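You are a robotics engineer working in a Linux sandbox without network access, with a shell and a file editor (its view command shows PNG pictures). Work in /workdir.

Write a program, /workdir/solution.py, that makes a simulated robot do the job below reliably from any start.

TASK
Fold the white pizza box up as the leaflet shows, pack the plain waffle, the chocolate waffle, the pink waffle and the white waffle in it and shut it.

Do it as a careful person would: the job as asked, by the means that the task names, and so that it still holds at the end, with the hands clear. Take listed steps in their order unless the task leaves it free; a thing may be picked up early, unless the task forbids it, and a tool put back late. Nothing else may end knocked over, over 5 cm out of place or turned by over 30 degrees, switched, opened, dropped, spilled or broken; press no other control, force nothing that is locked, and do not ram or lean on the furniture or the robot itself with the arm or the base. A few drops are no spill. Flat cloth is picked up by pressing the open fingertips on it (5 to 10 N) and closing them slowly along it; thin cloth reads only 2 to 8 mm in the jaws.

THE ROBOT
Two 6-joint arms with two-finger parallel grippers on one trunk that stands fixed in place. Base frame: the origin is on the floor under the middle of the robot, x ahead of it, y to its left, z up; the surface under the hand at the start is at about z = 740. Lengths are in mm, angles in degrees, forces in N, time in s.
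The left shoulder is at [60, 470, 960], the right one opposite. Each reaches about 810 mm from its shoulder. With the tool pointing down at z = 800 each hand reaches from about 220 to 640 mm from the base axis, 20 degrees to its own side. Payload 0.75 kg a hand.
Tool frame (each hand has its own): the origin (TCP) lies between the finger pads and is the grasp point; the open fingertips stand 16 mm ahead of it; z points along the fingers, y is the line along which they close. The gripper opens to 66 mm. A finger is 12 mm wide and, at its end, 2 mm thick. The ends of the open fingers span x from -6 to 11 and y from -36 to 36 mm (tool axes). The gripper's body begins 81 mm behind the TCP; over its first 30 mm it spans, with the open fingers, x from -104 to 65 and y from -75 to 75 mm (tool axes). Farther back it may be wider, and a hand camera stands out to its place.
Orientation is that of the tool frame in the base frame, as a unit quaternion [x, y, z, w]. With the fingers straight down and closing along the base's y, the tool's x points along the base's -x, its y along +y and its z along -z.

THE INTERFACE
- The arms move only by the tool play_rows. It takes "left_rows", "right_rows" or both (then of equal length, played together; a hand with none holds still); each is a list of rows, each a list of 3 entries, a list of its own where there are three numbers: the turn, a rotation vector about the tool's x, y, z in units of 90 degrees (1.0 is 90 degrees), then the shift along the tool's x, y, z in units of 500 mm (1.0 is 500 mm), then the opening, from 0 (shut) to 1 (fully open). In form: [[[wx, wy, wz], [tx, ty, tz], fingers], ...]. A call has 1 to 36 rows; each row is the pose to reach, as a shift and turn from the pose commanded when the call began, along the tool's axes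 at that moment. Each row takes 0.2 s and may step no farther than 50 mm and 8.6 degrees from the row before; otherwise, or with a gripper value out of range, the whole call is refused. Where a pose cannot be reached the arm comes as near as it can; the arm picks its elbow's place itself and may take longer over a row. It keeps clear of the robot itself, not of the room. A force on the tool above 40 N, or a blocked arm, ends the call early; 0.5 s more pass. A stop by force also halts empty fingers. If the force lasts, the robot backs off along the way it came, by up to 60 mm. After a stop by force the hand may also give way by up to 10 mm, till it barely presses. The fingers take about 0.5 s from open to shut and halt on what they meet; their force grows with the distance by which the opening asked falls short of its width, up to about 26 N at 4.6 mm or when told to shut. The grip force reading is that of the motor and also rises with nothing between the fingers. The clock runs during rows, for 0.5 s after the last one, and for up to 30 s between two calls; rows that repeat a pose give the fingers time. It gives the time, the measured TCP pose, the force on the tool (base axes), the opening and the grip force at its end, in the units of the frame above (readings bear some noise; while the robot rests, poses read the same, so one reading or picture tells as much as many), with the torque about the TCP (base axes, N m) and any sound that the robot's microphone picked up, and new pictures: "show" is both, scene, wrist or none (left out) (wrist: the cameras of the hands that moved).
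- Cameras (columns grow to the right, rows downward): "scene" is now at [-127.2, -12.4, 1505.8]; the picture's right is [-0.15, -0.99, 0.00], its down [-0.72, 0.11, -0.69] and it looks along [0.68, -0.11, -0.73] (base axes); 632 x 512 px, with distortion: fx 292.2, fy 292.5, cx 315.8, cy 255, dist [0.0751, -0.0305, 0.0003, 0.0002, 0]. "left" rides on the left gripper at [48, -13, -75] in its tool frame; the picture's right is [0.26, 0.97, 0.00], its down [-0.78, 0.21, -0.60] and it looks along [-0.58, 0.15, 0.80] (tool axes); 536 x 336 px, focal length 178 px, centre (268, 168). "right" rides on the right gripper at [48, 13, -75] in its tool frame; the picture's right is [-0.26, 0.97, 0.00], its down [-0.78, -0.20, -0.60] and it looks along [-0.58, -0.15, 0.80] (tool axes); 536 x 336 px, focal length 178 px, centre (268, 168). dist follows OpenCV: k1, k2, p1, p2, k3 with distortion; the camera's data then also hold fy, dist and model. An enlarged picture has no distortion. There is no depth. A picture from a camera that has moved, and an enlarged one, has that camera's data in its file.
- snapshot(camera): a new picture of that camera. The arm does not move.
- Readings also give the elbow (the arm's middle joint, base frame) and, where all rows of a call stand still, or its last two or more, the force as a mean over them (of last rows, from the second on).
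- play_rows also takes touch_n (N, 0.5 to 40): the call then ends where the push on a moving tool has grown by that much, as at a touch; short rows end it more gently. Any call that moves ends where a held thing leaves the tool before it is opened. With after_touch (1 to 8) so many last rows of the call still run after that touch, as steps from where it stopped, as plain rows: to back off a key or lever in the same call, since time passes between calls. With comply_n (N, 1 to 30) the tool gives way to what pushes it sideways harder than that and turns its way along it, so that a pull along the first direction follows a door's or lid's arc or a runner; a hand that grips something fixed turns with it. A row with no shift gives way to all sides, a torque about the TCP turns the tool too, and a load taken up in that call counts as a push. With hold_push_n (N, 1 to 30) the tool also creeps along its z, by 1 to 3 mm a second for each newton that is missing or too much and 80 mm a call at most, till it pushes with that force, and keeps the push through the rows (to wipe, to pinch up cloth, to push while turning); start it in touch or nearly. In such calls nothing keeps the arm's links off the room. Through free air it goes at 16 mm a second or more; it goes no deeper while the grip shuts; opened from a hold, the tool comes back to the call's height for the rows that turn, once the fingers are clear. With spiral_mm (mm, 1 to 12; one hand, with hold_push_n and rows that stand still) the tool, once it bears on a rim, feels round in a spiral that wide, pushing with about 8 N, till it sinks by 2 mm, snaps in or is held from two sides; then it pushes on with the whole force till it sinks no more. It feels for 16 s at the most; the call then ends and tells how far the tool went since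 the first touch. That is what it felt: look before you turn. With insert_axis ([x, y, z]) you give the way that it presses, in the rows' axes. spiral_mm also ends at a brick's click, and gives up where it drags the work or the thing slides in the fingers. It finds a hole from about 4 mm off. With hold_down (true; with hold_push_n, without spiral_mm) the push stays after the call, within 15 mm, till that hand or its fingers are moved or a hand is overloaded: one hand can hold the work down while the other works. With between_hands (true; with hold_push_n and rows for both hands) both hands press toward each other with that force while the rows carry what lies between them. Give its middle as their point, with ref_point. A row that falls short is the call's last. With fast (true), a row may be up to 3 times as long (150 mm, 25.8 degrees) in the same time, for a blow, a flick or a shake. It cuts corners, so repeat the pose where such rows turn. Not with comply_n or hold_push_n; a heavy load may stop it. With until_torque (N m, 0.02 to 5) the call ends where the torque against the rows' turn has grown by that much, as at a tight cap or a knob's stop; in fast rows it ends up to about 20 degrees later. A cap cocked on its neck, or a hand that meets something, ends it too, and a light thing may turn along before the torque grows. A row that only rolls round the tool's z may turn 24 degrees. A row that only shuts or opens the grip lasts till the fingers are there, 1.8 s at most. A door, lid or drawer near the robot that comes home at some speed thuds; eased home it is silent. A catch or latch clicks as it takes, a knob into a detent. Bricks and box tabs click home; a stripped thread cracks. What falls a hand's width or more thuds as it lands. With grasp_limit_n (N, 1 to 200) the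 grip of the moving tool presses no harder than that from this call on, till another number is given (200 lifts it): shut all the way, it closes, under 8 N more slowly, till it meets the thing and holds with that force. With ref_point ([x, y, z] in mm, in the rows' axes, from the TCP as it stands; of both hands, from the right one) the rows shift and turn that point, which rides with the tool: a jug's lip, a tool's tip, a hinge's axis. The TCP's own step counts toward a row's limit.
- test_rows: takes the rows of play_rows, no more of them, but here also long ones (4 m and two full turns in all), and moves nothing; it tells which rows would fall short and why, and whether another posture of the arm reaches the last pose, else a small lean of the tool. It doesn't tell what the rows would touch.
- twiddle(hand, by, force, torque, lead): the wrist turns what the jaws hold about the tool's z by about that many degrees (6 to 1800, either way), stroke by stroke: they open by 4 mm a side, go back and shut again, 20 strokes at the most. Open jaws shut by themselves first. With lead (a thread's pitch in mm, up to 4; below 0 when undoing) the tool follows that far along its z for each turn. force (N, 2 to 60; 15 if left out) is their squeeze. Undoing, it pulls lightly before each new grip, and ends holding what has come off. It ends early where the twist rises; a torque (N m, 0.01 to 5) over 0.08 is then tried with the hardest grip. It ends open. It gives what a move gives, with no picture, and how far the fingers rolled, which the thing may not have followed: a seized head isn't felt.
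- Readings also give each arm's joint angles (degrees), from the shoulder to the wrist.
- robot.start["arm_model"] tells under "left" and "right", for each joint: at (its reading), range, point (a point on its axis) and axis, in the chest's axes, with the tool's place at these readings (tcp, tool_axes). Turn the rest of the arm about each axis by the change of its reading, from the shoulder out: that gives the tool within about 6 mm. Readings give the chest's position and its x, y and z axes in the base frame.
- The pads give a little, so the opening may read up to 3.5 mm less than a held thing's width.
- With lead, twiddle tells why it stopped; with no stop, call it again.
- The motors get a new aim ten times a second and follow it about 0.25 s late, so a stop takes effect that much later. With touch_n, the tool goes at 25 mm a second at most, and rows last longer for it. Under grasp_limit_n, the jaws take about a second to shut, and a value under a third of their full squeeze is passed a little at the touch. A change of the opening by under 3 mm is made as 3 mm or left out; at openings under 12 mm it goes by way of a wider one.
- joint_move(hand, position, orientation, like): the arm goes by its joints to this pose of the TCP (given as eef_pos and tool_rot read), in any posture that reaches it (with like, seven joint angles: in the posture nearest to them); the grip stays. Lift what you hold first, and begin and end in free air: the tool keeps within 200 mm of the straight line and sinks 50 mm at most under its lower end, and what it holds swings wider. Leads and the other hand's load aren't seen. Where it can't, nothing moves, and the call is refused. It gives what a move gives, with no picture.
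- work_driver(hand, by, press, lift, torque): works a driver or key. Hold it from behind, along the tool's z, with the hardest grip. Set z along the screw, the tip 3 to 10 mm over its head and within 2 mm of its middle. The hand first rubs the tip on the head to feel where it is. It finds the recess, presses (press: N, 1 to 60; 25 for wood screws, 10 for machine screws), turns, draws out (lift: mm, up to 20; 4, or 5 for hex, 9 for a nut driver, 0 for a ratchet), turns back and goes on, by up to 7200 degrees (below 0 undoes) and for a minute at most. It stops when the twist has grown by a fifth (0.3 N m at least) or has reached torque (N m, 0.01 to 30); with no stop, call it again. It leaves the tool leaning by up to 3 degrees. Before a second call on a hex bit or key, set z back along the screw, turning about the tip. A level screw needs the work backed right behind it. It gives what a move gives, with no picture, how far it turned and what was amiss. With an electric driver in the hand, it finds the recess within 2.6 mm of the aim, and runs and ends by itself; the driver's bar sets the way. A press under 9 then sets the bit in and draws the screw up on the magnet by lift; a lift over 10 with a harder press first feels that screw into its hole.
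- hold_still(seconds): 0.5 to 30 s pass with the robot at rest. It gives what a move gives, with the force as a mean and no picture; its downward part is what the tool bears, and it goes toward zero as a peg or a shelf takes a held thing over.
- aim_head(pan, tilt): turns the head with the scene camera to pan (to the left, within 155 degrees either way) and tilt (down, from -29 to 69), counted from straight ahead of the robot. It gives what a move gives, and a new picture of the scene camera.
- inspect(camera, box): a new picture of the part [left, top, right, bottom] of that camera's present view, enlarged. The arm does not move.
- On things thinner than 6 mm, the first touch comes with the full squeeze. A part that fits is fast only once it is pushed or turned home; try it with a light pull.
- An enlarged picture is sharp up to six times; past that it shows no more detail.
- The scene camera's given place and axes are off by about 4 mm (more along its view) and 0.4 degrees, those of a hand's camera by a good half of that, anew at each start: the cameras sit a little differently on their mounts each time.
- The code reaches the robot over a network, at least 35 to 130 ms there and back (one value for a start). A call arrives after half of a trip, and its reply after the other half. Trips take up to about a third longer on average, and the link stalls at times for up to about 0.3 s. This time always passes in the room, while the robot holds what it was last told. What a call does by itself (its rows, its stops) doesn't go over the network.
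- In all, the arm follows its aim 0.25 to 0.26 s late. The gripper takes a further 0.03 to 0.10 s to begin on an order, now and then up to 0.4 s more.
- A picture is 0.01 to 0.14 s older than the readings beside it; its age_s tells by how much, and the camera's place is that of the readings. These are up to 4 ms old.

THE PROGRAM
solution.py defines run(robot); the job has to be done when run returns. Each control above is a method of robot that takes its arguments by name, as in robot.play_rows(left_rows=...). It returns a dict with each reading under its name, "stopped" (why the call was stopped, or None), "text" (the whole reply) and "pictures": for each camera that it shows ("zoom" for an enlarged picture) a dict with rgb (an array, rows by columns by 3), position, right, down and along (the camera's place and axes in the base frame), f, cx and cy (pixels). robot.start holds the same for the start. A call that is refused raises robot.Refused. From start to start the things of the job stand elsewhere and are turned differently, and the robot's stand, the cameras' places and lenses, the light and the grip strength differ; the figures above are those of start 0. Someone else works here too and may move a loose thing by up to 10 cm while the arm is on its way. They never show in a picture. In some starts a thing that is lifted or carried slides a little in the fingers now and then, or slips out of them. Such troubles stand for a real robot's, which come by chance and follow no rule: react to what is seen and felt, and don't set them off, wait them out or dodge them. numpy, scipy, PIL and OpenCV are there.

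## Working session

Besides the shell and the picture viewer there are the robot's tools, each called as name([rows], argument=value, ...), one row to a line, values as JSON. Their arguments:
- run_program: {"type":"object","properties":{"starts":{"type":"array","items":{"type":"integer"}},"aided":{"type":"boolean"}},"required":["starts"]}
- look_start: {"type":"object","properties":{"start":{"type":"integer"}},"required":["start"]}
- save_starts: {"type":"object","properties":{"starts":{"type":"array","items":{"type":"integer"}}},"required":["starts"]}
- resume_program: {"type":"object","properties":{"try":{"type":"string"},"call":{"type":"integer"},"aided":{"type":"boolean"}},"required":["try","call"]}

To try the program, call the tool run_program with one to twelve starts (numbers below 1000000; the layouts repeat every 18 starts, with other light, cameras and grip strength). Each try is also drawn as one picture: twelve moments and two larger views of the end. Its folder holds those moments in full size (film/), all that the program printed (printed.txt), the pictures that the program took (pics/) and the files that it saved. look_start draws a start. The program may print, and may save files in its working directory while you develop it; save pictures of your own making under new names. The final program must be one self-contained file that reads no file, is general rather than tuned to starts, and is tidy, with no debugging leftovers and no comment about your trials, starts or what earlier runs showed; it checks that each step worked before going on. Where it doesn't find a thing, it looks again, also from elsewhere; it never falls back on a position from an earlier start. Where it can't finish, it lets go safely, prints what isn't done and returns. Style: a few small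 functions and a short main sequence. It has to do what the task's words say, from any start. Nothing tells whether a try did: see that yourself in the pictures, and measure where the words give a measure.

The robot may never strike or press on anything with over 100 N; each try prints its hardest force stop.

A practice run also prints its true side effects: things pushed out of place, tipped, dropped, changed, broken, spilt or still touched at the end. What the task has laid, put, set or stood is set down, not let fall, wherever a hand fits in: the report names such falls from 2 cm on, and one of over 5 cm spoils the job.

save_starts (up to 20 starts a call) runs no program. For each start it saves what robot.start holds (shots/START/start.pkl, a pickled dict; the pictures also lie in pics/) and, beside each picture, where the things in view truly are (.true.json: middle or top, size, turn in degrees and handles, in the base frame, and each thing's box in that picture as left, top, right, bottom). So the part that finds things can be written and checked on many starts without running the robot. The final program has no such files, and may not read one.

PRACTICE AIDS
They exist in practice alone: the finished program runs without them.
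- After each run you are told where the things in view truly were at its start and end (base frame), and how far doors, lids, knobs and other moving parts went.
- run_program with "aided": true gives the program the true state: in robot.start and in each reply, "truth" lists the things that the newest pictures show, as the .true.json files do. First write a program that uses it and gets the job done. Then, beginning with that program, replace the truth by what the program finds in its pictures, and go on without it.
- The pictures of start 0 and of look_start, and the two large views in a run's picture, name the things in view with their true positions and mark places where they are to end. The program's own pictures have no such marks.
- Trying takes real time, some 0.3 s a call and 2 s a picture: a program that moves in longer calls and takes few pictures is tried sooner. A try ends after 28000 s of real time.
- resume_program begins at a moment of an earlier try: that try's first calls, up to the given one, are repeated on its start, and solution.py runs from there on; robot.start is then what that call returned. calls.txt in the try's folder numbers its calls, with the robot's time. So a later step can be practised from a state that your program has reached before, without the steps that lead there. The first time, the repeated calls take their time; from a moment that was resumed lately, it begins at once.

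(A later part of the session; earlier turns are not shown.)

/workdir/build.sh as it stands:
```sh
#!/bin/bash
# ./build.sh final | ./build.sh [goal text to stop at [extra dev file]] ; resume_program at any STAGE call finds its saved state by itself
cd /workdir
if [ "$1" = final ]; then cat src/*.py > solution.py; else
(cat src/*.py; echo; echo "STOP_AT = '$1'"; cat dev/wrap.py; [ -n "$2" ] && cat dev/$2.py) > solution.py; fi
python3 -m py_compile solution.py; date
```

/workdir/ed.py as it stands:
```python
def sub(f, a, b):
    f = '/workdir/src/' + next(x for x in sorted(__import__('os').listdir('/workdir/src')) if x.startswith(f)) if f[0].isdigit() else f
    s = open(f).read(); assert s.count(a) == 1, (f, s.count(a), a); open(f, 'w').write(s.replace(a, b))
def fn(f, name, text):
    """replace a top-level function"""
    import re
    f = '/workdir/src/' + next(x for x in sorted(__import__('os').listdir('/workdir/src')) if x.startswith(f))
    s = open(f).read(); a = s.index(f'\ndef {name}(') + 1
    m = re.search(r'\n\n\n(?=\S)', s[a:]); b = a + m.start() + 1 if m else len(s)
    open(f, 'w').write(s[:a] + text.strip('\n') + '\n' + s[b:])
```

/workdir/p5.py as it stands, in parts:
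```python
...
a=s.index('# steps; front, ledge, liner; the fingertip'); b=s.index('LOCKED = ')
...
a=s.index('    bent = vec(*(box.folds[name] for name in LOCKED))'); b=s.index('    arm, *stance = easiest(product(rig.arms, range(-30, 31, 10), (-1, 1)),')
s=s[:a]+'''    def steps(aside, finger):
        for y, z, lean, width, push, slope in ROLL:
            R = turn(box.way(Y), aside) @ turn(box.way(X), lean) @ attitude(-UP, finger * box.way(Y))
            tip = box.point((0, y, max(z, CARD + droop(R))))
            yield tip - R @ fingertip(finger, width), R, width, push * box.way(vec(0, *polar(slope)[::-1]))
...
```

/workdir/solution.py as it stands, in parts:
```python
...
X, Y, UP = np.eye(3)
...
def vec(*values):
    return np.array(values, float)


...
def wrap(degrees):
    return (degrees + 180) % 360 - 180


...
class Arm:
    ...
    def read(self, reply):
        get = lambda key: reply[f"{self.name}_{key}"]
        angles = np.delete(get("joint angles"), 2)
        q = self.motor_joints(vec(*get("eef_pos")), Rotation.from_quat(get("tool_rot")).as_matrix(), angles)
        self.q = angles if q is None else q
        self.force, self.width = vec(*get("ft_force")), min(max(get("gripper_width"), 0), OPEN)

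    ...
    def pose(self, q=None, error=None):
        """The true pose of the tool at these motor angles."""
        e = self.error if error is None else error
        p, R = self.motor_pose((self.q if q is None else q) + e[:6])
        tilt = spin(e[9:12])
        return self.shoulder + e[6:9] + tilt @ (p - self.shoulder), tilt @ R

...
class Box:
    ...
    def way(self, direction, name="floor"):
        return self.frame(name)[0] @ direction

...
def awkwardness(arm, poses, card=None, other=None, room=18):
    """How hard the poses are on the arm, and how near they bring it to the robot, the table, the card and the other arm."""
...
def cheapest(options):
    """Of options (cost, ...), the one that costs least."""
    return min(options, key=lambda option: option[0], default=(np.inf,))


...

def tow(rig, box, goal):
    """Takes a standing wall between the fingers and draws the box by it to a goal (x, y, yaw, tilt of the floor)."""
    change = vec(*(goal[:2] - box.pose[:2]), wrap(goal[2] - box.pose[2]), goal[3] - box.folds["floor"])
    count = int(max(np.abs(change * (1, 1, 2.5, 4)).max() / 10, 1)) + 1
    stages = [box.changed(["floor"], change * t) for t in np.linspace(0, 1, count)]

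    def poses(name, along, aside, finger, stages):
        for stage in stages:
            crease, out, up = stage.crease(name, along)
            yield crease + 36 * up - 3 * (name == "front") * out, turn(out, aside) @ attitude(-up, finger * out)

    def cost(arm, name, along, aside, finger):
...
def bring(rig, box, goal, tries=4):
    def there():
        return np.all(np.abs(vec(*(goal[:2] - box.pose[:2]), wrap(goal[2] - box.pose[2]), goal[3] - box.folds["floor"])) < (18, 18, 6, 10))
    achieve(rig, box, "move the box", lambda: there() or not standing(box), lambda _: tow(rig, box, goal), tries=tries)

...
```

```bash
cd /workdir && sed -n 1240,1700p solution.py
```

```text
                lift(rig, box, name, 13 + 3 * tried)
        to_station(rig, box, name)
        sweep(rig, box, name)
    achieve(rig, box, f"fold the {name}", lambda: box.folds[name] > fold_of(name).enough, act, outcomes(name))


# ---------------------------------------------------------------- the front wall

# steps; y and z of the inner fingertip; the hand's lean and opening; its push, and the slope of the liner that takes it
ROLL = course_of([(0, -189, 5, 34, 0, 0, 20), (2, -177, 7, 35, 0, 0, 20), (5, -165, 26, 40, 0, 0.7, 40),
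                  (8, -148, 45, 38, 0, 1.2, 65), (11, -127, 61, 36, 0, 1.7, 90), (14, -105, 70, 35, 0, 2.2, 115),
                  (17, -84, 73, 34, 0, 2.7, 135), (21, -80, 73, 36, 66, 3, 135), (24, -78, 73, 50, 60, 3, 135),
                  (27, -70, 72, 48, 44, 3.5, 140), (30, -59, 68, 43, 40, 4.5, 160), (33, -52, 58, 31, 40, 6, 180),
                  (36, -50, 48, 20, 37, 6.5, 185), (39, -52, 38, 10, 33, 6.5, 185), (42, -55, 28, 3, 29, 7, 175),
                  (45, -59, 20, 0, 24, 7, 165), (48, -62, 13, 0, 20, 4, 160), (54, -72, 12, 0, 8.5, 0, 160)])


def plan_ridge(arm, box, along, other):
    """The cost and the pose of pressing on the front wall, with the fingers' end level and as far as may be across it."""
    card, ridge = box.rims(), box.point((along, -76, 56.5))
    poses = [tip_at(ridge, leaning(*each)) for each in product(range(0, 360, 6), range(14, 51, 6), (-90, 90))]
    return cheapest((awkwardness(arm, [(p, R), (p + 45 * UP, R)], card, other, 36) + 40 * abs(R[:, 0] @ box.way(X)) + 20 * abs(R[2, 1]), (p, R))
                    for p, R in poses)


def plan_roll(rig, box):
    """The cost of rolling the front wall, the arm for it with its steps, and the other hand's pose on the ridge."""
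    def steps(along, aside, finger):
        for y, z, lean, width, push, slope in ROLL:
            R = turn(box.way(Y), aside) @ turn(box.way(X), lean) @ attitude(-UP, finger * box.way(Y))
            tip = box.point((along, y, max(z, CARD + droop(R))))
            yield tip - R @ fingertip(finger, width), R, width, push * box.way(vec(0, *polar(slope)[::-1]))

    def option(along):
        cost, arm, *stance = cheapest((abs(aside) + awkwardness(arm, list(steps(along, aside, finger))[::3]), arm, aside, finger)
                                      for arm, aside, finger in product(rig.arms, range(-30, 31, 10), (-1, 1)))
        if cost > 200:
            return (cost,)
        path = list(steps(along, *stance))
        more, pressing = plan_ridge(rig.other(arm), box.folded(**LOCKED), -85 * np.sign(along), bulk_along(arm, path[-1:]))
        return cost + more, arm, path, pressing
    return cheapest(map(option, (-22, 22)))


def roll_over(rig, box, arm, path):
    """One finger carries the liner up and over, the other stands the front wall up from outside; they end pinching both."""
    other = rig.other(arm)
    pinning, = feasible(pin(other, box, box.point([(0, 20, 0), (0, 40, 0), (0, 60, 0)]), bulk_along(arm, path)))
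    come_down(rig, other, *pinning, 0)
    press(rig, other, 20)
    pinned = other.aim
    come_down(rig, arm, *path[0][:3])
    carry(rig, {arm: path[:-6]}, 8)
    try:
        rig.move(arm, *path[-6:], (None, None, 0), (), pace=12, grasp_limit_n=200)
    except Slip:
        regain(rig, {arm: [path[-1], (None, None, 0), ()], other: [pinned]})
    for _ in range(9):
        if arm.width > 11:    # the liner rubs on the ears, and gives a little with each new grip
            eased = arm.aim[0] + 3 * UP * (arm.lag()[2] < -1)
            regain(rig, {arm: [(eased, None, arm.width + 3), (None, None, 0), (), (), ()], other: [pinned]})
    if not 5 < arm.width < 12.5:
        raise Trouble("the front wall has not rolled over")
    rise(rig, other)


def click_tabs(rig, box, arm, p, R):
    """The other hand presses on the ridge of the pinched wall, and the pinch is eased until the tabs find their slots."""
    other, inward = rig.other(arm), box.way(Y)
    rig.jump(other, other.above(*other.aim[:2], 30, 80), other.aim[1])
    come_down(rig, other, p + 10 * UP, R, 0, 40)
    for offset in (0.5, -2, 3, -1):
        ridge = p + inward * (offset + (arm.tip() - box.point((0, -76, 0))) @ inward)
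        rig.move(other, (ridge + 10 * UP, R), (ridge + 6 * UP,), (), pace=3)
        ridge += inward * (other.lag() @ inward)
        rig.move(other, (ridge + 6 * UP,), (ridge + 2 * UP,), pace=2)
        for force in (7, 14, 19, 24):
            rig.move(other, (ridge - force / 10 * UP, None, None, -force * UP), (), pace=2)
            for width in (11, 0) if force > 10 else ():
                rig.grip(arm, width)
            if rig.clicks or other.lag()[2] > 8:
                break
        rig.move(other, (ridge, None, None, FREE), pace=3)
        work_loose(rig, other)
        if rig.clicks:
            break
    rise(rig, other, 30)


def lock_front(rig, box):
    def ready():
        """Sides that lean out would hold the ears up in the liner's way."""
        return min(box.folds["left side"], box.folds["right side"]) > 82 and plan_roll(rig, box.folded(floor=0))[0] < 100

    def act(tried):
        rig.clicks, curl = 0, box.folds["front"] + box.folds["ledge"] + box.folds["liner"]
        if curl > 95 and box.folds["front"] < 30:
            return sweep(rig, box, "front")
        if curl < 55 and box.folds["front"] < 8:
            box.folds |= {"ledge": 0, "liner": 0}    # the liner's slope is hard to see, so only a pinch that holds counts
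            lift(rig, box, "liner", 90)
        to_station(rig, box, "liner")
        with suppress(Trouble):
            achieve(rig, box, "square the sides", ready, lambda _: tow(rig, box, station(rig, box, "liner")), tries=2)
        flat = box.folded(floor=0)
        arm, path, pressing = feasible(plan_roll(rig, flat))
        roll_over(rig, flat, arm, path)
        if not rig.clicks:
            click_tabs(rig, flat, arm, *pressing)
        rig.move(arm, (None, None, 30) if rig.clicks else (arm.aim[0] - 10 * flat.way(Y), None, OPEN), (), (), (), ())
        rise(rig, arm)
    achieve(rig, box, "lock the front wall", lambda: rig.clicks > 0 and box.locked(), act, [LOCKED] + LOOSE, 7)


# ---------------------------------------------------------------- raising and shutting the lid

# steps; back wall, lid; the fingertip's distance from the lid's crease
RAISE = course_of([(0, 14, 8, 118), (2, 25, 14, 118), (6, 42, 24, 118), (9, 60, 24, 90), (13, 88, 20, 70)])
LOWER = course_of([(0, 14, 0, 118), (3, 32, 0, 118), (6, 44, 24, 118), (9, 58, 26, 85), (12, 72, 28, 60), (15, 89, 35, 62),
                   (20, 90, 65, 62)])
# steps; lid, flap; the lean of the hand; its opening
TUCK = course_of([(0, 64, 45, 35, 38), (3, 66, 76, 35, 38), (9, 69, 108, 35, 38), (12, 73, 114, 35, 37), (18, 79, 110, 35, 36),
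                  (21, 80, 70, 22, 44), (24, 85, 42, 14, 49), (27, 92, 22, 10, 52)])
AJAR = [{"back": back, "lid": lid} for back in range(0, 91, 6) for lid in range(0, 96, 8) if lid < back + 16]
SHUT = {"back": 88, "lid": 92, "flap": 88}


def hands_at(rig, box):
    """The arm on the side of the front wall, and the arm behind the lid."""
    return rig.arms if box.way(Y)[1] < 0 else rig.arms[::-1]


def from_behind(arm, box, course):
    """The poses in which shut fingertips push the back wall and the lid through a course."""
    def poses(aside, roll):
        for back, lid, reach in course:
            c, s = polar(max(back + lid, 60))
            point = Box(box.pose, back=back, lid=lid).point((0, 277.2, -1.5), "lid") - (147.9 - reach) * box.way(vec(0, c, s))
            yield tip_at(point, turn(box.way(Y), aside) @ leaning(box.pose[2] - 90, 46, roll))
    return list(poses(*easiest(product(range(-30, 31, 10), (-90, 90)),
                               lambda *c: abs(c[0]) / 2 + awkwardness(arm, list(poses(*c))[::2]))))


def swing_up(rig, box):
    """One hand tips the tray by its front wall, so that the other gets under the lid and swings it up."""
    holder, arm = hands_at(rig, box)
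    grip = lambda aside, finger: (box.point((0, -76, 40)), turn(box.way(Y), aside) @ attitude(-UP, finger * box.way(Y)))
    p, R = grip(*easiest(product(range(-30, 31, 10), (-1, 1)), lambda *c: abs(c[0]) + awkwardness(holder, [grip(*c)])))
    path = from_behind(arm, box, RAISE)
    come_down(rig, holder, p, R, 40)
    rig.grip(holder, 0)
    if not 5 < holder.width < 12:
        raise Trouble("the front wall is not between the fingers")
    come_down(rig, arm, path[0][0] + 80 * box.way(Y), path[0][1], 0)
    edge, tilt = box.point((0, -80.5, 0)), turn(box.way(X), 17)
    rig.move(holder, (edge + tilt @ (p - edge) + 2 * UP, tilt @ R), (), pace=3)
    rig.move(arm, path[0], (), pace=12)
    rig.move(holder, (p, R, None, -4 * UP), (), pace=3)
    rig.move(arm, *path, pace=14)
    rig.move(arm, *path[:5:-1], (path[3][0] + 80 * box.way(Y),), pace=20)
    rise(rig, arm)
    rig.move(holder, (None, None, None, FREE))
    rig.grip(holder, 30)
    rise(rig, holder)


def raise_lid(rig, box):
    achieve(rig, box, "raise the back wall", lambda: box.folds["back"] > 22, lambda _: swing_up(rig, box), AJAR)


def tuck_lid(rig, box):
    """One hand lowers the lid and then backs the box, while the other tucks the flap in behind the front wall."""
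    front, rear = hands_at(rig, box)

    def tucking(aside, finger):
        for lid, flap, lean, width in TUCK:
            stage = Box(box.pose, back=88, lid=lid, flap=flap)
            R = turn(box.way(Y), aside) @ turn(box.way(X), lean) @ attitude(-UP, -finger * box.way(Y))
            push = stage.way(UP, "flap") * 0.13 * max(flap - 60, 0) * (lean == 35)
            yield stage.point((0, 302.2, -0.5), "flap") - R @ fingertip(finger, width), R, width, push
    stance = easiest(product(range(-30, 31, 10), (-1, 1)), lambda *c: abs(c[0]) + awkwardness(front, list(tucking(*c))[::3]))
    tuck = list(tucking(*stance))
    lower = from_behind(rear, box, LOWER[int(np.clip((box.folds["back"] - 18) / 6, 0, 2)):])
    come_down(rig, front, *tip_at(box.point((0, -76.5, 54.5)), tuck[0][1]), 0)
    press(rig, front, 5)
    come_down(rig, rear, lower[0][0] + 50 * box.way(Y), lower[0][1], 0, 80)
    rig.move(rear, lower[0], pace=14)
    carry(rig, {rear: [(*pose, 0, FREE) for pose in lower]}, 4)
    rig.move(front, (None, None, None, FREE), (front.aim[0] + box.way(vec(0, -40, 25)),),
             (tuck[0][0] + box.way(vec(0, -30, 15)), None, tuck[0][2]), tuck[0], pace=15)
    carry(rig, {front: tuck[:4]})
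    stop, R = tip_at(box.point((0, 83, 38)), lower[-1][1])
    rig.move(rear, (tip_at(box.point((0, 45, 95)), R)[0], None, None, FREE), (stop + box.way(vec(0, 20, 35)),),
             (stop + 14 * box.way(Y),), (stop,), (), pace=10)
    carry(rig, {front: tuck[3:], rear: [(stop, R, 0, -box.way(Y) * (push @ box.way(Y))) for *_, push in tuck[3:]]})
    rig.move(rear, (stop + 25 * box.way(Y), None, None, FREE))
    rise(rig, rear)
    rise(rig, front)


# ---------------------------------------------------------------- finding and packing the waffles

WAFFLE = vec(76, 52, 21)
BOARD = TABLE + 10
KINDS = ("plain", "chocolate", "pink", "white")
BERTHS = [(44, 38), (-44, 38), (44, -26), (-44, -26)]


def grid_pattern(yaw, cell):
    """A waffle's top from above: its ribs count for it and its pockets against it."""
    span = np.arange(-46, 46 + cell / 2, cell)
    u, v, _ = np.moveaxis(np.stack(np.broadcast_arrays(span[:, None], span, 0), -1) @ turn(UP, yaw), -1, 0)
    top = (np.abs(u) < 37) & (np.abs(v) < 25)
    pattern = -np.clip(3 * np.minimum(np.cos(2 * np.pi * u / 14.3), np.cos(2 * np.pi * v / 15.8)) + 0.8, -1, 1)
    return ((pattern - pattern[top].mean()) * top).astype(np.float32)


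def kind_of(colour):
    red, green, blue = colour
    if red < 0.4:
        return "chocolate"
    return "plain" if blue < 0.6 * green else "pink" if green < 0.8 * red else "white"


def waffles_in(view, middle, reach, z, cell=2.0, yaws=np.arange(0, 180, 4)):
    """The waffles whose tops lie at height z within reach of a point: (match, pose, colour), the best first."""
    xs, ys = (np.arange(c - r - 46, c + r + 46 + cell / 2, cell) for c, r in zip(middle, reach))
    rgb = view.from_above(xs, ys, z).astype(np.float32)
    light = np.log(rgb.sum(2) + 20)
    light -= cv2.GaussianBlur(light, (0, 0), 7 / cell)
    light /= np.sqrt(cv2.GaussianBlur(light ** 2, (0, 0), 7 / cell) + 0.08 ** 2)
    patterns = [grid_pattern(yaw, cell) for yaw in yaws]
    scores = np.array([cv2.matchTemplate(light, each / np.abs(each).sum(), cv2.TM_CCORR) for each in patterns])
    best, half, found = scores.max(0), len(patterns[0]) // 2, []
    while len(found) < len(KINDS) and best.max() > 0.25:
        row, column = np.unravel_index(best.argmax(), best.shape)
        k = scores[:, row, column].argmax()
        ribs = rgb[row:row + 2 * half + 1, column:column + 2 * half + 1][patterns[k] > 0.3]
        found.append((best.max(), vec(xs[row + half], ys[column + half], yaws[k]), np.median(ribs, 0)))
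        cv2.circle(best, (int(column), int(row)), int(45 / cell), 0, -1)
    return found


def find_waffles(rig):
    """The poses of the waffles, in the order of the task."""
    park(rig)
    for viewpoint in [None] + VIEWPOINTS[::-1]:
        if viewpoint:
            rig.face(*viewpoint)
        view = rig.zoom([(x, y, BOARD) for x in (220, 820) for y in (-430, 30)], 0)
        found = [each for each in waffles_in(view, (520, -200), (300, 230), BOARD + 17) if each[0] > 0.55]
        if len(found) == len(KINDS):
            break
    return [pose for _, pose, _ in sorted(found, key=lambda each: KINDS.index(kind_of(each[2] / rig.white)))]


def waffles_show(rig, box):
    found = waffles_in(rig.zoom(box.rims(), 30), box.pose[:2], (90, 90), TABLE + CARD + 17)
    return any(match > 0.55 for match, *_ in found)


def sight_waffle(rig, arm, pose, tops, reach, least):
    """The waffle's pose and the height of its top as the hand's camera sees them, or None if it is not there."""
    view, yaws = rig.glance(arm), pose[2] + np.arange(-8, 9)
    seen = [(*found[:2], top) for top in tops for found in waffles_in(view, pose[:2], (reach, reach), top - 2.5, 1.0, yaws)[:1]]
    match, pose, top = max(seen, key=lambda each: each[0], default=(0, None, None))
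    return (pose, top) if match > least else None


def over_waffle(pose, top, hand):
    """The pose in which a hand, turned so against the waffle, has its fingertips halfway down the waffle's sides."""
    R = turn(UP, pose[2]) @ hand
    return vec(*pose[:2], top - 11) - R @ fingertip(), R


def plan_packing(arm, box, pose, berths):
    """The cost of packing a waffle, its berth, how the hand is to be turned against it, and the pose and top that it is to get."""
    card, top = box.rims(), TABLE + CARD + WAFFLE[2] + 1.5
    hands = [turn(X, tilt) @ turn(Y, lean) @ attitude(-UP, finger * Y)
             for tilt, lean, finger in product(range(-8, 9, 4), range(-20, 21, 10), (-1, 1))]

    def picking(hand):
        p, R = over_waffle(pose, BOARD + WAFFLE[2], hand)
        return (awkwardness(arm, [(p - 6 * UP, R), (p + 35 * UP, R)], card)
                + 200 * abs(hand[1, 2]) + 50 * abs(hand[0, 2]) + 10 * (R[1, 0] > 0))

    def putting(hand, k, flip):
        goal = vec(*box.point((*berths[k], 0))[:2], box.pose[2] + flip)
        p, R = over_waffle(goal, top, hand)
        outward = max(0, -R[:, 2] @ box.way(Y) * np.sign(berths[k][1]))
        return awkwardness(arm, [(p, R), (p + 7 * unit(p - arm.shoulder), R)], card) + 300 * outward + 25 * k, berths[k], goal
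    return cheapest((first + second, berth, hand, goal, top) for hand, first in zip(hands, map(picking, hands))
                    for second, berth, goal in (putting(hand, *choice) for choice in product(range(len(berths)), (0, 180))))


def draw_nearer(rig, pose, depth):
    """Draws a waffle that lies too far off toward the arm, with the fingertips resting lightly on it."""
    arm, top = rig.right, vec(*pose[:2], BOARD + WAFFLE[2])
    inward = unit((arm.shoulder - top) * (1, 1, 0))

    def stroke(lean, inset):
        R = leaning(bearing(-inward), lean)
        return [tip_at(top + way * inward + (droop(R) - depth) * UP, R) for way in (inset, inset + 10, 65)]
    start, caught, end = stroke(*easiest(product(range(18, 47, 4), (-8, 3, 14)), lambda *c: sum(c) + awkwardness(arm, stroke(*c))))
    come_down(rig, arm, *start, 0)
    rig.move(arm, caught, pace=3)
    rig.move(arm, end, pace=8)
    rise(rig, arm)


def take_waffle(rig, arm, pose, hand):
    """Shuts the fingers on a waffle, too lightly to dent it; gives the hand's pose."""
    p, R = over_waffle(pose, BOARD + WAFFLE[2], hand)
    rig.jump(arm, arm.above(p, R, 90, 0), R)
    rig.move(arm, (None, None, OPEN), (p + 35 * UP,), (), (), pace=10)
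    seen = sight_waffle(rig, arm, pose, BOARD + WAFFLE[2] + np.arange(-16, 9, 2), 22, 0.7)
    if seen is None:
        raise Trouble("the waffle is not where it was seen")
    p, R = over_waffle(*seen, hand)
    rig.move(arm, (p + 22 * UP, R), (p + 3 * UP,), pace=6)
    rig.move(arm, (p,), (), pace=2)
    rig.grip(arm, 0, 3)
    rig.call("hold_still", seconds=1)
    if not 36 < arm.width < 58:
        raise Trouble("the waffle is not between the fingers")
    return p, R


def set_down(rig, arm, p, R):
    rig.move(arm, (vec(*p[:2], arm.aim[0][2]), R), (p + 4 * UP,), pace=8)
    rig.move(arm, (p,), (), pace=2)
    rig.grip(arm, 58)
    rig.move(arm, (p + 15 * UP,), pace=5)
    rise(rig, arm)


def pack_one(rig, pose, hand, goal, top):
    """Carries a waffle to a berth in the box, or back to its place if the berth proves out of reach; tells which."""
    arm = rig.right
    p, R = take_waffle(rig, arm, pose, hand)
    put, level = over_waffle(goal, top, hand)
    lifted = arm.above(p, R, put[2] + 62 - p[2], 0)
    rig.move(arm, (p + 6 * UP,), (lifted,), (put + 62 * UP, level), (), pace=15)
    seen = sight_waffle(rig, arm, goal, [top + 62], 10, 0.45)
    if seen is not None:
        put[:2] -= (seen[0] - goal)[:2]
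    if arm.joints(put, level) is None:
        rig.move(arm, (lifted, R), (p + 35 * UP,), pace=15)
        set_down(rig, arm, p, R)
        return False
    set_down(rig, arm, put, level)
    return True


def pack(rig, box):
    filled, loose, depths = set(), [], chain((5, 8, 11), repeat(13))

    def away(pose, spot):
        return np.linalg.norm(pose[:2] - box.point((*spot, 0))[:2])

    def packed():
        """The box's walls hide part of a packed waffle, so its place is taken loosely, and it may be missed."""
        loose[:] = find_waffles(rig)
        all_seen = len(loose) == len(KINDS)
        for berth in sorted(BERTHS, key=lambda berth: berth not in filled):
            gap, k = min(((away(pose, berth), k) for k, pose in enumerate(loose)), default=(np.inf, 0))
            if gap < (45 if berth in filled else 12):
                filled.add(berth)
                del loose[k]
            elif all_seen:
                filled.discard(berth)
        return len(filled) == len(BERTHS) and not loose

    def next_one(_):
        free = [berth for berth in BERTHS if berth not in filled]
        for pose in sorted(loose, key=lambda pose: away(pose, (0, 0)) > 100) if free else ():
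            cost, berth, *plan = plan_packing(rig.right, box, pose, free)
            if cost < 200:
                if pack_one(rig, pose, *plan):
                    filled.add(berth)
                return
        for pose in sorted((pose for pose in loose if away(pose, (0, 0)) > 150), key=lambda pose: pose[0])[:1]:
            draw_nearer(rig, pose, next(depths))
    achieve(rig, box, "pack all the waffles", packed, next_one, tries=18)


# ---------------------------------------------------------------- the job

def fold_tray(rig, box):
    """The sides, the four ears and the front wall."""
    hands = sorted(("left", "right"), key=lambda hand: plan_pinch(rig, box, f"{hand} side")[0]
                   + plan_sweep(rig, box, f"{hand} side")[0])
    for hand in hands:
        lift(rig, box, f"{hand} side")
        fold_in(rig, box, f"{hand} side")
    for hand, end in product(hands[::-1], ("front", "back")):
        fold_in(rig, box, f"{hand} {end} ear")
    lock_front(rig, box)


def fold_lid(rig, box):
    """The back wall with the lid, then the wings and the flap, whose creases are broken while the lid still lies flat."""
    far, near = ("right wing", "left wing") if lid_is_left(box) else ("left wing", "right wing")
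    for name in near, far, "flap":
        lift(rig, box, name)
    raise_lid(rig, box)
    for name in near, far, "flap":
        fold_in(rig, box, name)


def turn_to_waffles(rig, box):
    """Stands the box beside the waffles with its lid away from them and its front wall still locked."""
    for _ in range(3):
        lock_front(rig, box)
        if not lid_is_left(box):
            for goal in vec(*box.pose, 0), vec(345, 110, 270, 0), vec(345, 70, 0, 0):
                bring(rig, box, goal)
        bring(rig, box, vec(PACKING[0], max(PACKING[1], rig.clear + 95), 0, 0))
        if box.locked():
            return
    raise Trouble("the front wall does not stay locked")


def shut(rig, box):
    ajar = [guess | {"flap": box.folds["flap"]} for guess in AJAR]

    def seems_shut():
        return box.folds["back"] > 80 and box.folds["back"] + box.folds["lid"] > 177

    def done():
        if seems_shut() and waffles_show(rig, box):
            look(rig, box, [guess for guess in ajar if guess["back"] < 70])
        return seems_shut()

    def act(_):
        tuck_lid(rig, box)
        box.folds |= SHUT
    achieve(rig, box, "shut the lid", done, act, ajar + [SHUT])


def run(robot):
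    rig, undone = Rig(robot), ["folding the tray", "folding the lid", "packing the waffles", "shutting the box"]
    try:
        box = set_up(rig)
        rig.clear = max([pose[1] + 68 for pose in find_waffles(rig) if pose[0] < 570], default=-np.inf)
        fold_tray(rig, box)
        undone.pop(0)
        fold_lid(rig, box)
        undone.pop(0)
        turn_to_waffles(rig, box)
        pack(rig, box)
        undone.pop(0)
        shut(rig, box)
    except Trouble as trouble:
        let_go(rig)
        print(f"Stopped: {trouble}. Not done: {', '.join(undone)}.")
```

```bash
cd /workdir && python3 - <<'E'
import ast,re,collections
src=open('solution.py').read()
t=ast.parse(src)
defs=[]
for n in ast.walk(t):
    if isinstance(n,(ast.FunctionDef,ast.ClassDef)): defs.append(n.name)
for n in t.body:
    if isinstance(n,ast.Assign):
        for x in ast.walk(n.targets[0]):
            if isinstance(x,ast.Name): defs.append(x.id)
    if isinstance(n,(ast.Import,ast.ImportFrom)):
        defs+= [(a.asname or a.name) for a in n.names]
words=collections.Counter(re.findall(r'\w+',src))
print('used once:',[d for d in defs if words[d]<2])
print([ (i+1,len(l)) for i,l in enumerate(src.splitlines()) if len(l)>132])
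print([l for l in src.splitlines() if 'print' in l or 'open(' in l])
E
diff <(cat src_083/*.py) <(cat src/*.py); cp -r src src_084; cp solution.py final_084.py
```

```text
used once: ['run']
[(1077, 139), (1261, 144)]
['        print(f"Stopped: {trouble}. Not done: {\', \'.join(undone)}.")']
858c858,859
<     return np.vstack([bulk(arm, arm.joints(*pose[:2]), *pose[:2]) for pose in poses])
---
>     joints = [arm.joints(*pose[:2]) for pose in poses]
>     return np.vstack([bulk(arm, q, *pose[:2]) for q, pose in zip(joints, poses) if q is not None])
888c889
<     return min(options, key=lambda option: option[0])
---
>     return min(options, key=lambda option: option[0], default=(np.inf,))
1318,1319c1319
<                 if not rig.clicks:
<                     rig.grip(arm, width)
---
>                 rig.grip(arm, width)
1519c1519
<              for tilt, lean, finger in product(range(-16, 17, 4), range(-20, 21, 10), (-1, 1))]
---
>              for tilt, lean, finger in product(range(-8, 9, 4), range(-20, 21, 10), (-1, 1))]
1618c1618,1620
<                 return pack_one(rig, pose, *plan) and filled.add(berth)
---
>                 if pack_one(rig, pose, *plan):
>                     filled.add(berth)
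>                 return
```

```bash
cd /workdir && python3 - <<'E'
from ed import *
sub('08','''        return np.all(np.abs(vec(*(goal[:2] - box.pose[:2]), wrap(goal[2] - box.pose[2]), goal[3] - box.folds["floor"])) < (18, 18, 6, 10))
''','''        return np.all(np.abs(way_to(box, goal)) < (18, 18, 6, 10))
''')
sub('08','''    change = vec(*(goal[:2] - box.pose[:2]), wrap(goal[2] - box.pose[2]), goal[3] - box.folds["floor"])
''','''    change = way_to(box, goal)
''')
sub('08','''def tow(rig, box, goal):''','''def way_to(box, goal):
    return vec(*(goal[:2] - box.pose[:2]), wrap(goal[2] - box.pose[2]), goal[3] - box.folds["floor"])


def tow(rig, box, goal):''')
sub('09','''    return cheapest((awkwardness(arm, [(p, R), (p + 45 * UP, R)], card, other, 36) + 40 * abs(R[:, 0] @ box.way(X)) + 20 * abs(R[2, 1]), (p, R))
                    for p, R in poses)
''','''    return cheapest((awkwardness(arm, [(p, R), (p + 45 * UP, R)], card, other, 36)
                     + 40 * abs(R[:, 0] @ box.way(X)) + 20 * abs(R[2, 1]), (p, R)) for p, R in poses)
''')
E
./build.sh final && diff final_084.py solution.py; python3 -c "import solution" && rm -rf src_084 && cp -r src src_084 && cp solution.py final_084.py
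```

```text
1041a1042,1045
> def way_to(box, goal):
>     return vec(*(goal[:2] - box.pose[:2]), wrap(goal[2] - box.pose[2]), goal[3] - box.folds["floor"])
> 
> 
1044c1048
<     change = vec(*(goal[:2] - box.pose[:2]), wrap(goal[2] - box.pose[2]), goal[3] - box.folds["floor"])
---
>     change = way_to(box, goal)
1077c1081
<         return np.all(np.abs(vec(*(goal[:2] - box.pose[:2]), wrap(goal[2] - box.pose[2]), goal[3] - box.folds["floor"])) < (18, 18, 6, 10))
---
>         return np.all(np.abs(way_to(box, goal)) < (18, 18, 6, 10))
1261,1262c1265,1266
<     return cheapest((awkwardness(arm, [(p, R), (p + 45 * UP, R)], card, other, 36) + 40 * abs(R[:, 0] @ box.way(X)) + 20 * abs(R[2, 1]), (p, R))
<                     for p, R in poses)
---
>     return cheapest((awkwardness(arm, [(p, R), (p + 45 * UP, R)], card, other, 36)
>                      + 40 * abs(R[:, 0] @ box.way(X)) + 20 * abs(R[2, 1]), (p, R)) for p, R in poses)
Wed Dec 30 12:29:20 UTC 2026
```

run_program(starts=[194,145,136,134,135,137,138,139,141,151,146,148])

```text
start 194: the program ran to its end; ended at 1517 s after 740 calls; force stops 1, the hardest at 40 N; side effects: none; picture: runs/084_start194/film.png
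truly, at the start (base frame, mm): white pizza box middle [383.0, 198.0, 741.0], turned -173.0 degrees; plain waffle middle [764.0, -263.0, 760.0], turned 96.0 degrees; white pizza box inside top [384.0, 196.0, 743.0], turned -173.0 degrees; chocolate waffle middle [680.0, -268.0, 760.0], turned 89.0 degrees; pink waffle middle [596.0, -272.0, 760.0], turned 95.0 degrees; white waffle middle [512.0, -277.0, 760.0], turned 91.0 degrees; power valve middle [465.0, -403.0, 792.0], turned -90.0 degrees; power valve middle [530.0, -403.0, 792.0], turned -90.0 degrees; power valve middle [400.0, -403.0, 792.0], turned -90.0 degrees; rectifier valve middle [465.0, -468.0, 792.0], turned -90.0 degrees; power valve middle [530.0, -468.0, 792.0], turned -90.0 degrees; small valve middle [400.0, -468.0, 778.0], turned -90.0 degrees; valve block middle [465.0, -435.0, 748.0], turned -90.0 degrees; small valve middle [310.0, -395.0, 778.0], turned -90.0 degrees; small valve middle [310.0, -445.0, 778.0], turned -90.0 degrees; white pizza box back wall middle [396.0, 95.0, 741.0], turned to -0.0 degrees (shut 90.0, open 0.0)
truly, at the end (base frame, mm): white pizza box middle [376.0, -80.0, 741.0], turned -1.0 degrees; plain waffle middle [332.0, -105.0, 753.0], turned -1.0 degrees; white pizza box inside top [376.0, -78.0, 743.0], turned -1.0 degrees; chocolate waffle middle [416.0, -105.0, 753.0], turned 0.0 degrees; pink waffle middle [417.0, -39.0, 753.0], turned -1.0 degrees; white waffle middle [335.0, -39.0, 753.0], turned -1.0 degrees; small valve middle [310.0, -395.0, 778.0], turned -90.0 degrees; small valve middle [310.0, -445.0, 778.0], turned -90.0 degrees; power valve middle [400.0, -403.0, 792.0], turned -90.0 degrees; small valve middle [310.0, -495.0, 778.0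], turned -90.0 degrees; small valve block middle [310.0, -445.0, 748.0], turned -90.0 degrees; small valve middle [400.0, -468.0, 778.0], turned -90.0 degrees; ball castor middle [332.0, 418.0, 753.0], turned -90.0 degrees; wheel unit middle [332.0, 486.0, 769.0], turned -90.0 degrees; power valve middle [465.0, -403.0, 792.0], turned -90.0 degrees; rectifier valve middle [465.0, -468.0, 792.0], turned -90.0 degrees
truly, parts that move: white pizza box back wall turns from 90 (shut) to 0 (open) degrees: -0 at the start, -0.7 to 90.5 on the way, 87.6 at the end; white pizza box inner wall turns from 90 (shut) to 0 (open) degrees: -0 at the start, -0 to 109.6 on the way, 96.3 at the end; white pizza box right back ear turns from 90 (shut) to 0 (open) degrees: 0 at the start, -28.1 to 157.7 on the way, 89.4 at the end; white pizza box right lid wing turns from 90 (shut) to 0 (open) degrees: 0 at the start, 0 to 170.6 on the way, 98.1 at the end; white pizza box lid turns from 90 (shut) to 0 (open) degrees: 0 at the start, -1.4 to 93.2 on the way, 93.2 at the end; white pizza box right side turns from 90 (shut) to 0 (open) degrees: 0 at the start, 0 to 146.8 on the way, 89.8 at the end; white pizza box lid flap turns from 90 (shut) to 0 (open) degrees: 0 at the start, 0 to 124.5 on the way, 86.5 at the end; white pizza box left back ear turns from 90 (shut) to 0 (open) degrees: 0 at the start, -19.4 to 157.8 on the way, 89.5 at the end

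start 145: the program ran to its end; ended at 1403 s after 697 calls; force stops 0; side effects: none; picture: runs/084_start145/film.png
truly, at the start (base frame, mm): white pizza box middle [396.0, 40.0, 741.0], turned 22.0 degrees; plain waffle middle [419.0, -281.0, 760.0], turned -82.0 degrees; white pizza box inside top [395.0, 41.0, 743.0], turned 22.0 degrees; chocolate waffle middle [503.0, -274.0, 760.0], turned -89.0 degrees; pink waffle middle [587.0, -267.0, 760.0], turned -83.0 degrees; white waffle middle [671.0, -260.0, 760.0], turned -87.0 degrees; power valve middle [400.0, -403.0, 792.0], turned -90.0 degrees; small valve middle [310.0, -395.0, 778.0], turned -90.0 degrees; small valve middle [310.0, -445.0, 778.0], turned -90.0 degrees; power valve middle [465.0, -403.0, 792.0], turned -90.0 degrees; small valve middle [400.0, -468.0, 778.0], turned -90.0 degrees; small valve middle [310.0, -495.0, 778.0], turned -90.0 degrees; small valve block middle [310.0, -445.0, 748.0], turned -90.0 degrees; white pizza box left side middle [273.0, -9.0, 741.0], turned to 0.0 degrees (shut 90.0, open 0.0); rectifier valve middle [465.0, -468.0, 792.0], turned -90.0 degrees; white pizza box front wall middle [434.0, -57.0, 741.0], turned to -0.0 degrees (shut 90.0, open 0.0)
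truly, at the end (base frame, mm): white pizza box middle [379.0, -79.0, 741.0], turned -1.0 degrees; plain waffle middle [423.0, -41.0, 753.0], turned -1.0 degrees; white pizza box inside top [379.0, -77.0, 743.0], turned -1.0 degrees; chocolate waffle middle [335.0, -41.0, 753.0], turned 179.0 degrees; pink waffle middle [422.0, -104.0, 753.0], turned 179.0 degrees; white waffle middle [335.0, -104.0, 753.0], turned 179.0 degrees; small valve middle [310.0, -395.0, 778.0], turned -90.0 degrees; small valve middle [310.0, -445.0, 778.0], turned -90.0 degrees; power valve middle [400.0, -403.0, 792.0], turned -90.0 degrees; small valve middle [310.0, -495.0, 778.0], turned -90.0 degrees; ball castor middle [332.0, 418.0, 753.0], turned -90.0 degrees; small valve middle [400.0, -468.0, 778.0], turned -90.0 degrees; small valve block middle [310.0, -445.0, 748.0], turned -90.0 degrees; wheel unit middle [332.0, 486.0, 769.0], turned -90.0 degrees; power valve middle [465.0, -403.0, 792.0], turned -90.0 degrees; rectifier valve middle [465.0, -468.0, 792.0], turned -90.0 degrees
truly, parts that move: white pizza box left side turns from 90 (shut) to 0 (open) degrees: 0 at the start, 0 to 146.7 on the way, 89.5 at the end; white pizza box front wall turns from 90 (shut) to 0 (open) degrees: -0 at the start, -0.2 to 91.1 on the way, 89.5 at the end; white pizza box lid flap turns from 90 (shut) to 0 (open) degrees: 0 at the start, 0 to 127.1 on the way, 86.4 at the end; white pizza box left back ear turns from 90 (shut) to 0 (open) degrees: 0 at the start, -27.9 to 158.7 on the way, 89.4 at the end; white pizza box back wall turns from 90 (shut) to 0 (open) degrees: -0 at the start, -0.9 to 90.5 on the way, 87.6 at the end; white pizza box left front ear turns from 90 (shut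) to 0 (open) degrees: -0 at the start, -27.9 to 157.8 on the way, 89.6 at the end; white pizza box left lid wing turns from 90 (shut) to 0 (open) degrees: 0 at the start, 0 to 172 on the way, 100 at the end; white pizza box wall top turns from 90 (shut) to 0 (open) degrees: -0 at the start, -0 to 96.6 on the way, 83.1 at the end

start 136: the program ran to its end; ended at 1472 s after 714 calls; force stops 0; side effects: none; picture: runs/084_start136/film.png
truly, at the start (base frame, mm): white pizza box middle [384.0, 179.0, 741.0], turned 175.0 degrees; plain waffle middle [435.0, -284.0, 760.0], turned -82.0 degrees; white pizza box inside top [383.0, 177.0, 743.0], turned 175.0 degrees; chocolate waffle middle [518.0, -277.0, 760.0], turned -89.0 degrees; pink waffle middle [602.0, -269.0, 760.0], turned -83.0 degrees; white waffle middle [686.0, -262.0, 760.0], turned -87.0 degrees; power valve middle [400.0, -403.0, 792.0], turned -90.0 degrees; power valve middle [465.0, -403.0, 792.0], turned -90.0 degrees; white pizza box back wall middle [375.0, 75.0, 741.0], turned to -0.0 degrees (shut 90.0, open 0.0); small valve middle [310.0, -395.0, 778.0], turned -90.0 degrees; white pizza box lid middle [367.0, -24.0, 741.0], turned to 0.0 degrees (shut 90.0, open 0.0); white pizza box right back ear middle [244.0, 87.0, 741.0], turned to 0.0 degrees (shut 90.0, open 0.0); power valve middle [530.0, -403.0, 792.0], turned -90.0 degrees; white pizza box right lid wing middle [246.0, -17.0, 741.0], turned to 0.0 degrees (shut 90.0, open 0.0); small valve middle [310.0, -445.0, 778.0], turned -90.0 degrees; small valve middle [400.0, -468.0, 778.0], turned -90.0 degrees
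truly, at the end (base frame, mm): white pizza box middle [375.0, -69.0, 741.0], turned -1.0 degrees; plain waffle middle [422.0, -30.0, 753.0], turned -1.0 degrees; white pizza box inside top [375.0, -67.0, 743.0], turned -1.0 degrees; chocolate waffle middle [331.0, -31.0, 753.0], turned 179.0 degrees; pink waffle middle [418.0, -94.0, 753.0], turned 179.0 degrees; white waffle middle [330.0, -94.0, 753.0], turned 178.0 degrees; small valve middle [310.0, -395.0, 778.0], turned -90.0 degrees; small valve middle [310.0, -445.0, 778.0], turned -90.0 degrees; power valve middle [400.0, -403.0, 792.0], turned -90.0 degrees; small valve middle [310.0, -495.0, 778.0], turned -90.0 degrees; ball castor middle [332.0, 418.0, 753.0], turned -90.0 degrees; wheel unit middle [332.0, 486.0, 769.0], turned -90.0 degrees; small valve block middle [310.0, -445.0, 748.0], turned -90.0 degrees; small valve middle [400.0, -468.0, 778.0], turned -90.0 degrees; power valve middle [465.0, -403.0, 792.0], turned -90.0 degrees; rectifier valve middle [465.0, -468.0, 792.0], turned -90.0 degrees
truly, parts that move: white pizza box back wall turns from 90 (shut) to 0 (open) degrees: -0 at the start, -0.3 to 90.5 on the way, 87.5 at the end; white pizza box lid turns from 90 (shut) to 0 (open) degrees: 0 at the start, -1.1 to 93 on the way, 93 at the end; white pizza box right back ear turns from 90 (shut) to 0 (open) degrees: 0 at the start, -29.2 to 158.5 on the way, 89.4 at the end; white pizza box right lid wing turns from 90 (shut) to 0 (open) degrees: 0 at the start, 0 to 172 on the way, 99.6 at the end; white pizza box right side turns from 90 (shut) to 0 (open) degrees: 0 at the start, 0 to 147.1 on the way, 89.6 at the end; white pizza box lid flap turns from 90 (shut) to 0 (open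) degrees: 0 at the start, 0 to 124.2 on the way, 86.7 at the end; white pizza box left lid wing turns from 90 (shut) to 0 (open) degrees: 0 at the start, 0 to 172 on the way, 98.9 at the end; white pizza box left back ear turns from 90 (shut) to 0 (open) degrees: 0 at the start, -26.1 to 153.6 on the way, 89.5 at the end

start 134: the program ran to its end; ended at 1281 s after 664 calls; force stops 0; side effects: none; picture: runs/084_start134/film.png
truly, at the start (base frame, mm): white pizza box middle [436.0, 107.0, 741.0], turned 166.0 degrees; plain waffle middle [321.0, -315.0, 760.0], turned -84.0 degrees; white pizza box inside top [435.0, 106.0, 743.0], turned 166.0 degrees; chocolate waffle middle [405.0, -310.0, 760.0], turned -91.0 degrees; pink waffle middle [489.0, -305.0, 760.0], turned -85.0 degrees; white waffle middle [573.0, -301.0, 760.0], turned -89.0 degrees; power valve middle [415.0, -453.0, 792.0], turned -90.0 degrees; power valve middle [480.0, -453.0, 792.0], turned -90.0 degrees; power valve middle [350.0, -453.0, 792.0], turned -90.0 degrees; waffle board middle [447.0, -308.0, 745.0], turned -87.0 degrees; white pizza box back wall middle [410.0, 6.0, 741.0], turned to -0.0 degrees (shut 90.0, open 0.0); white pizza box right back ear middle [283.0, 40.0, 741.0], turned to 0.0 degrees (shut 90.0, open 0.0); white pizza box lid middle [385.0, -89.0, 741.0], turned to 0.0 degrees (shut 90.0, open 0.0); rectifier valve middle [415.0, -518.0, 792.0], turned -90.0 degrees; white pizza box right lid wing middle [267.0, -62.0, 741.0], turned to 0.0 degrees (shut 90.0, open 0.0); power valve middle [480.0, -518.0, 792.0], turned -90.0 degrees
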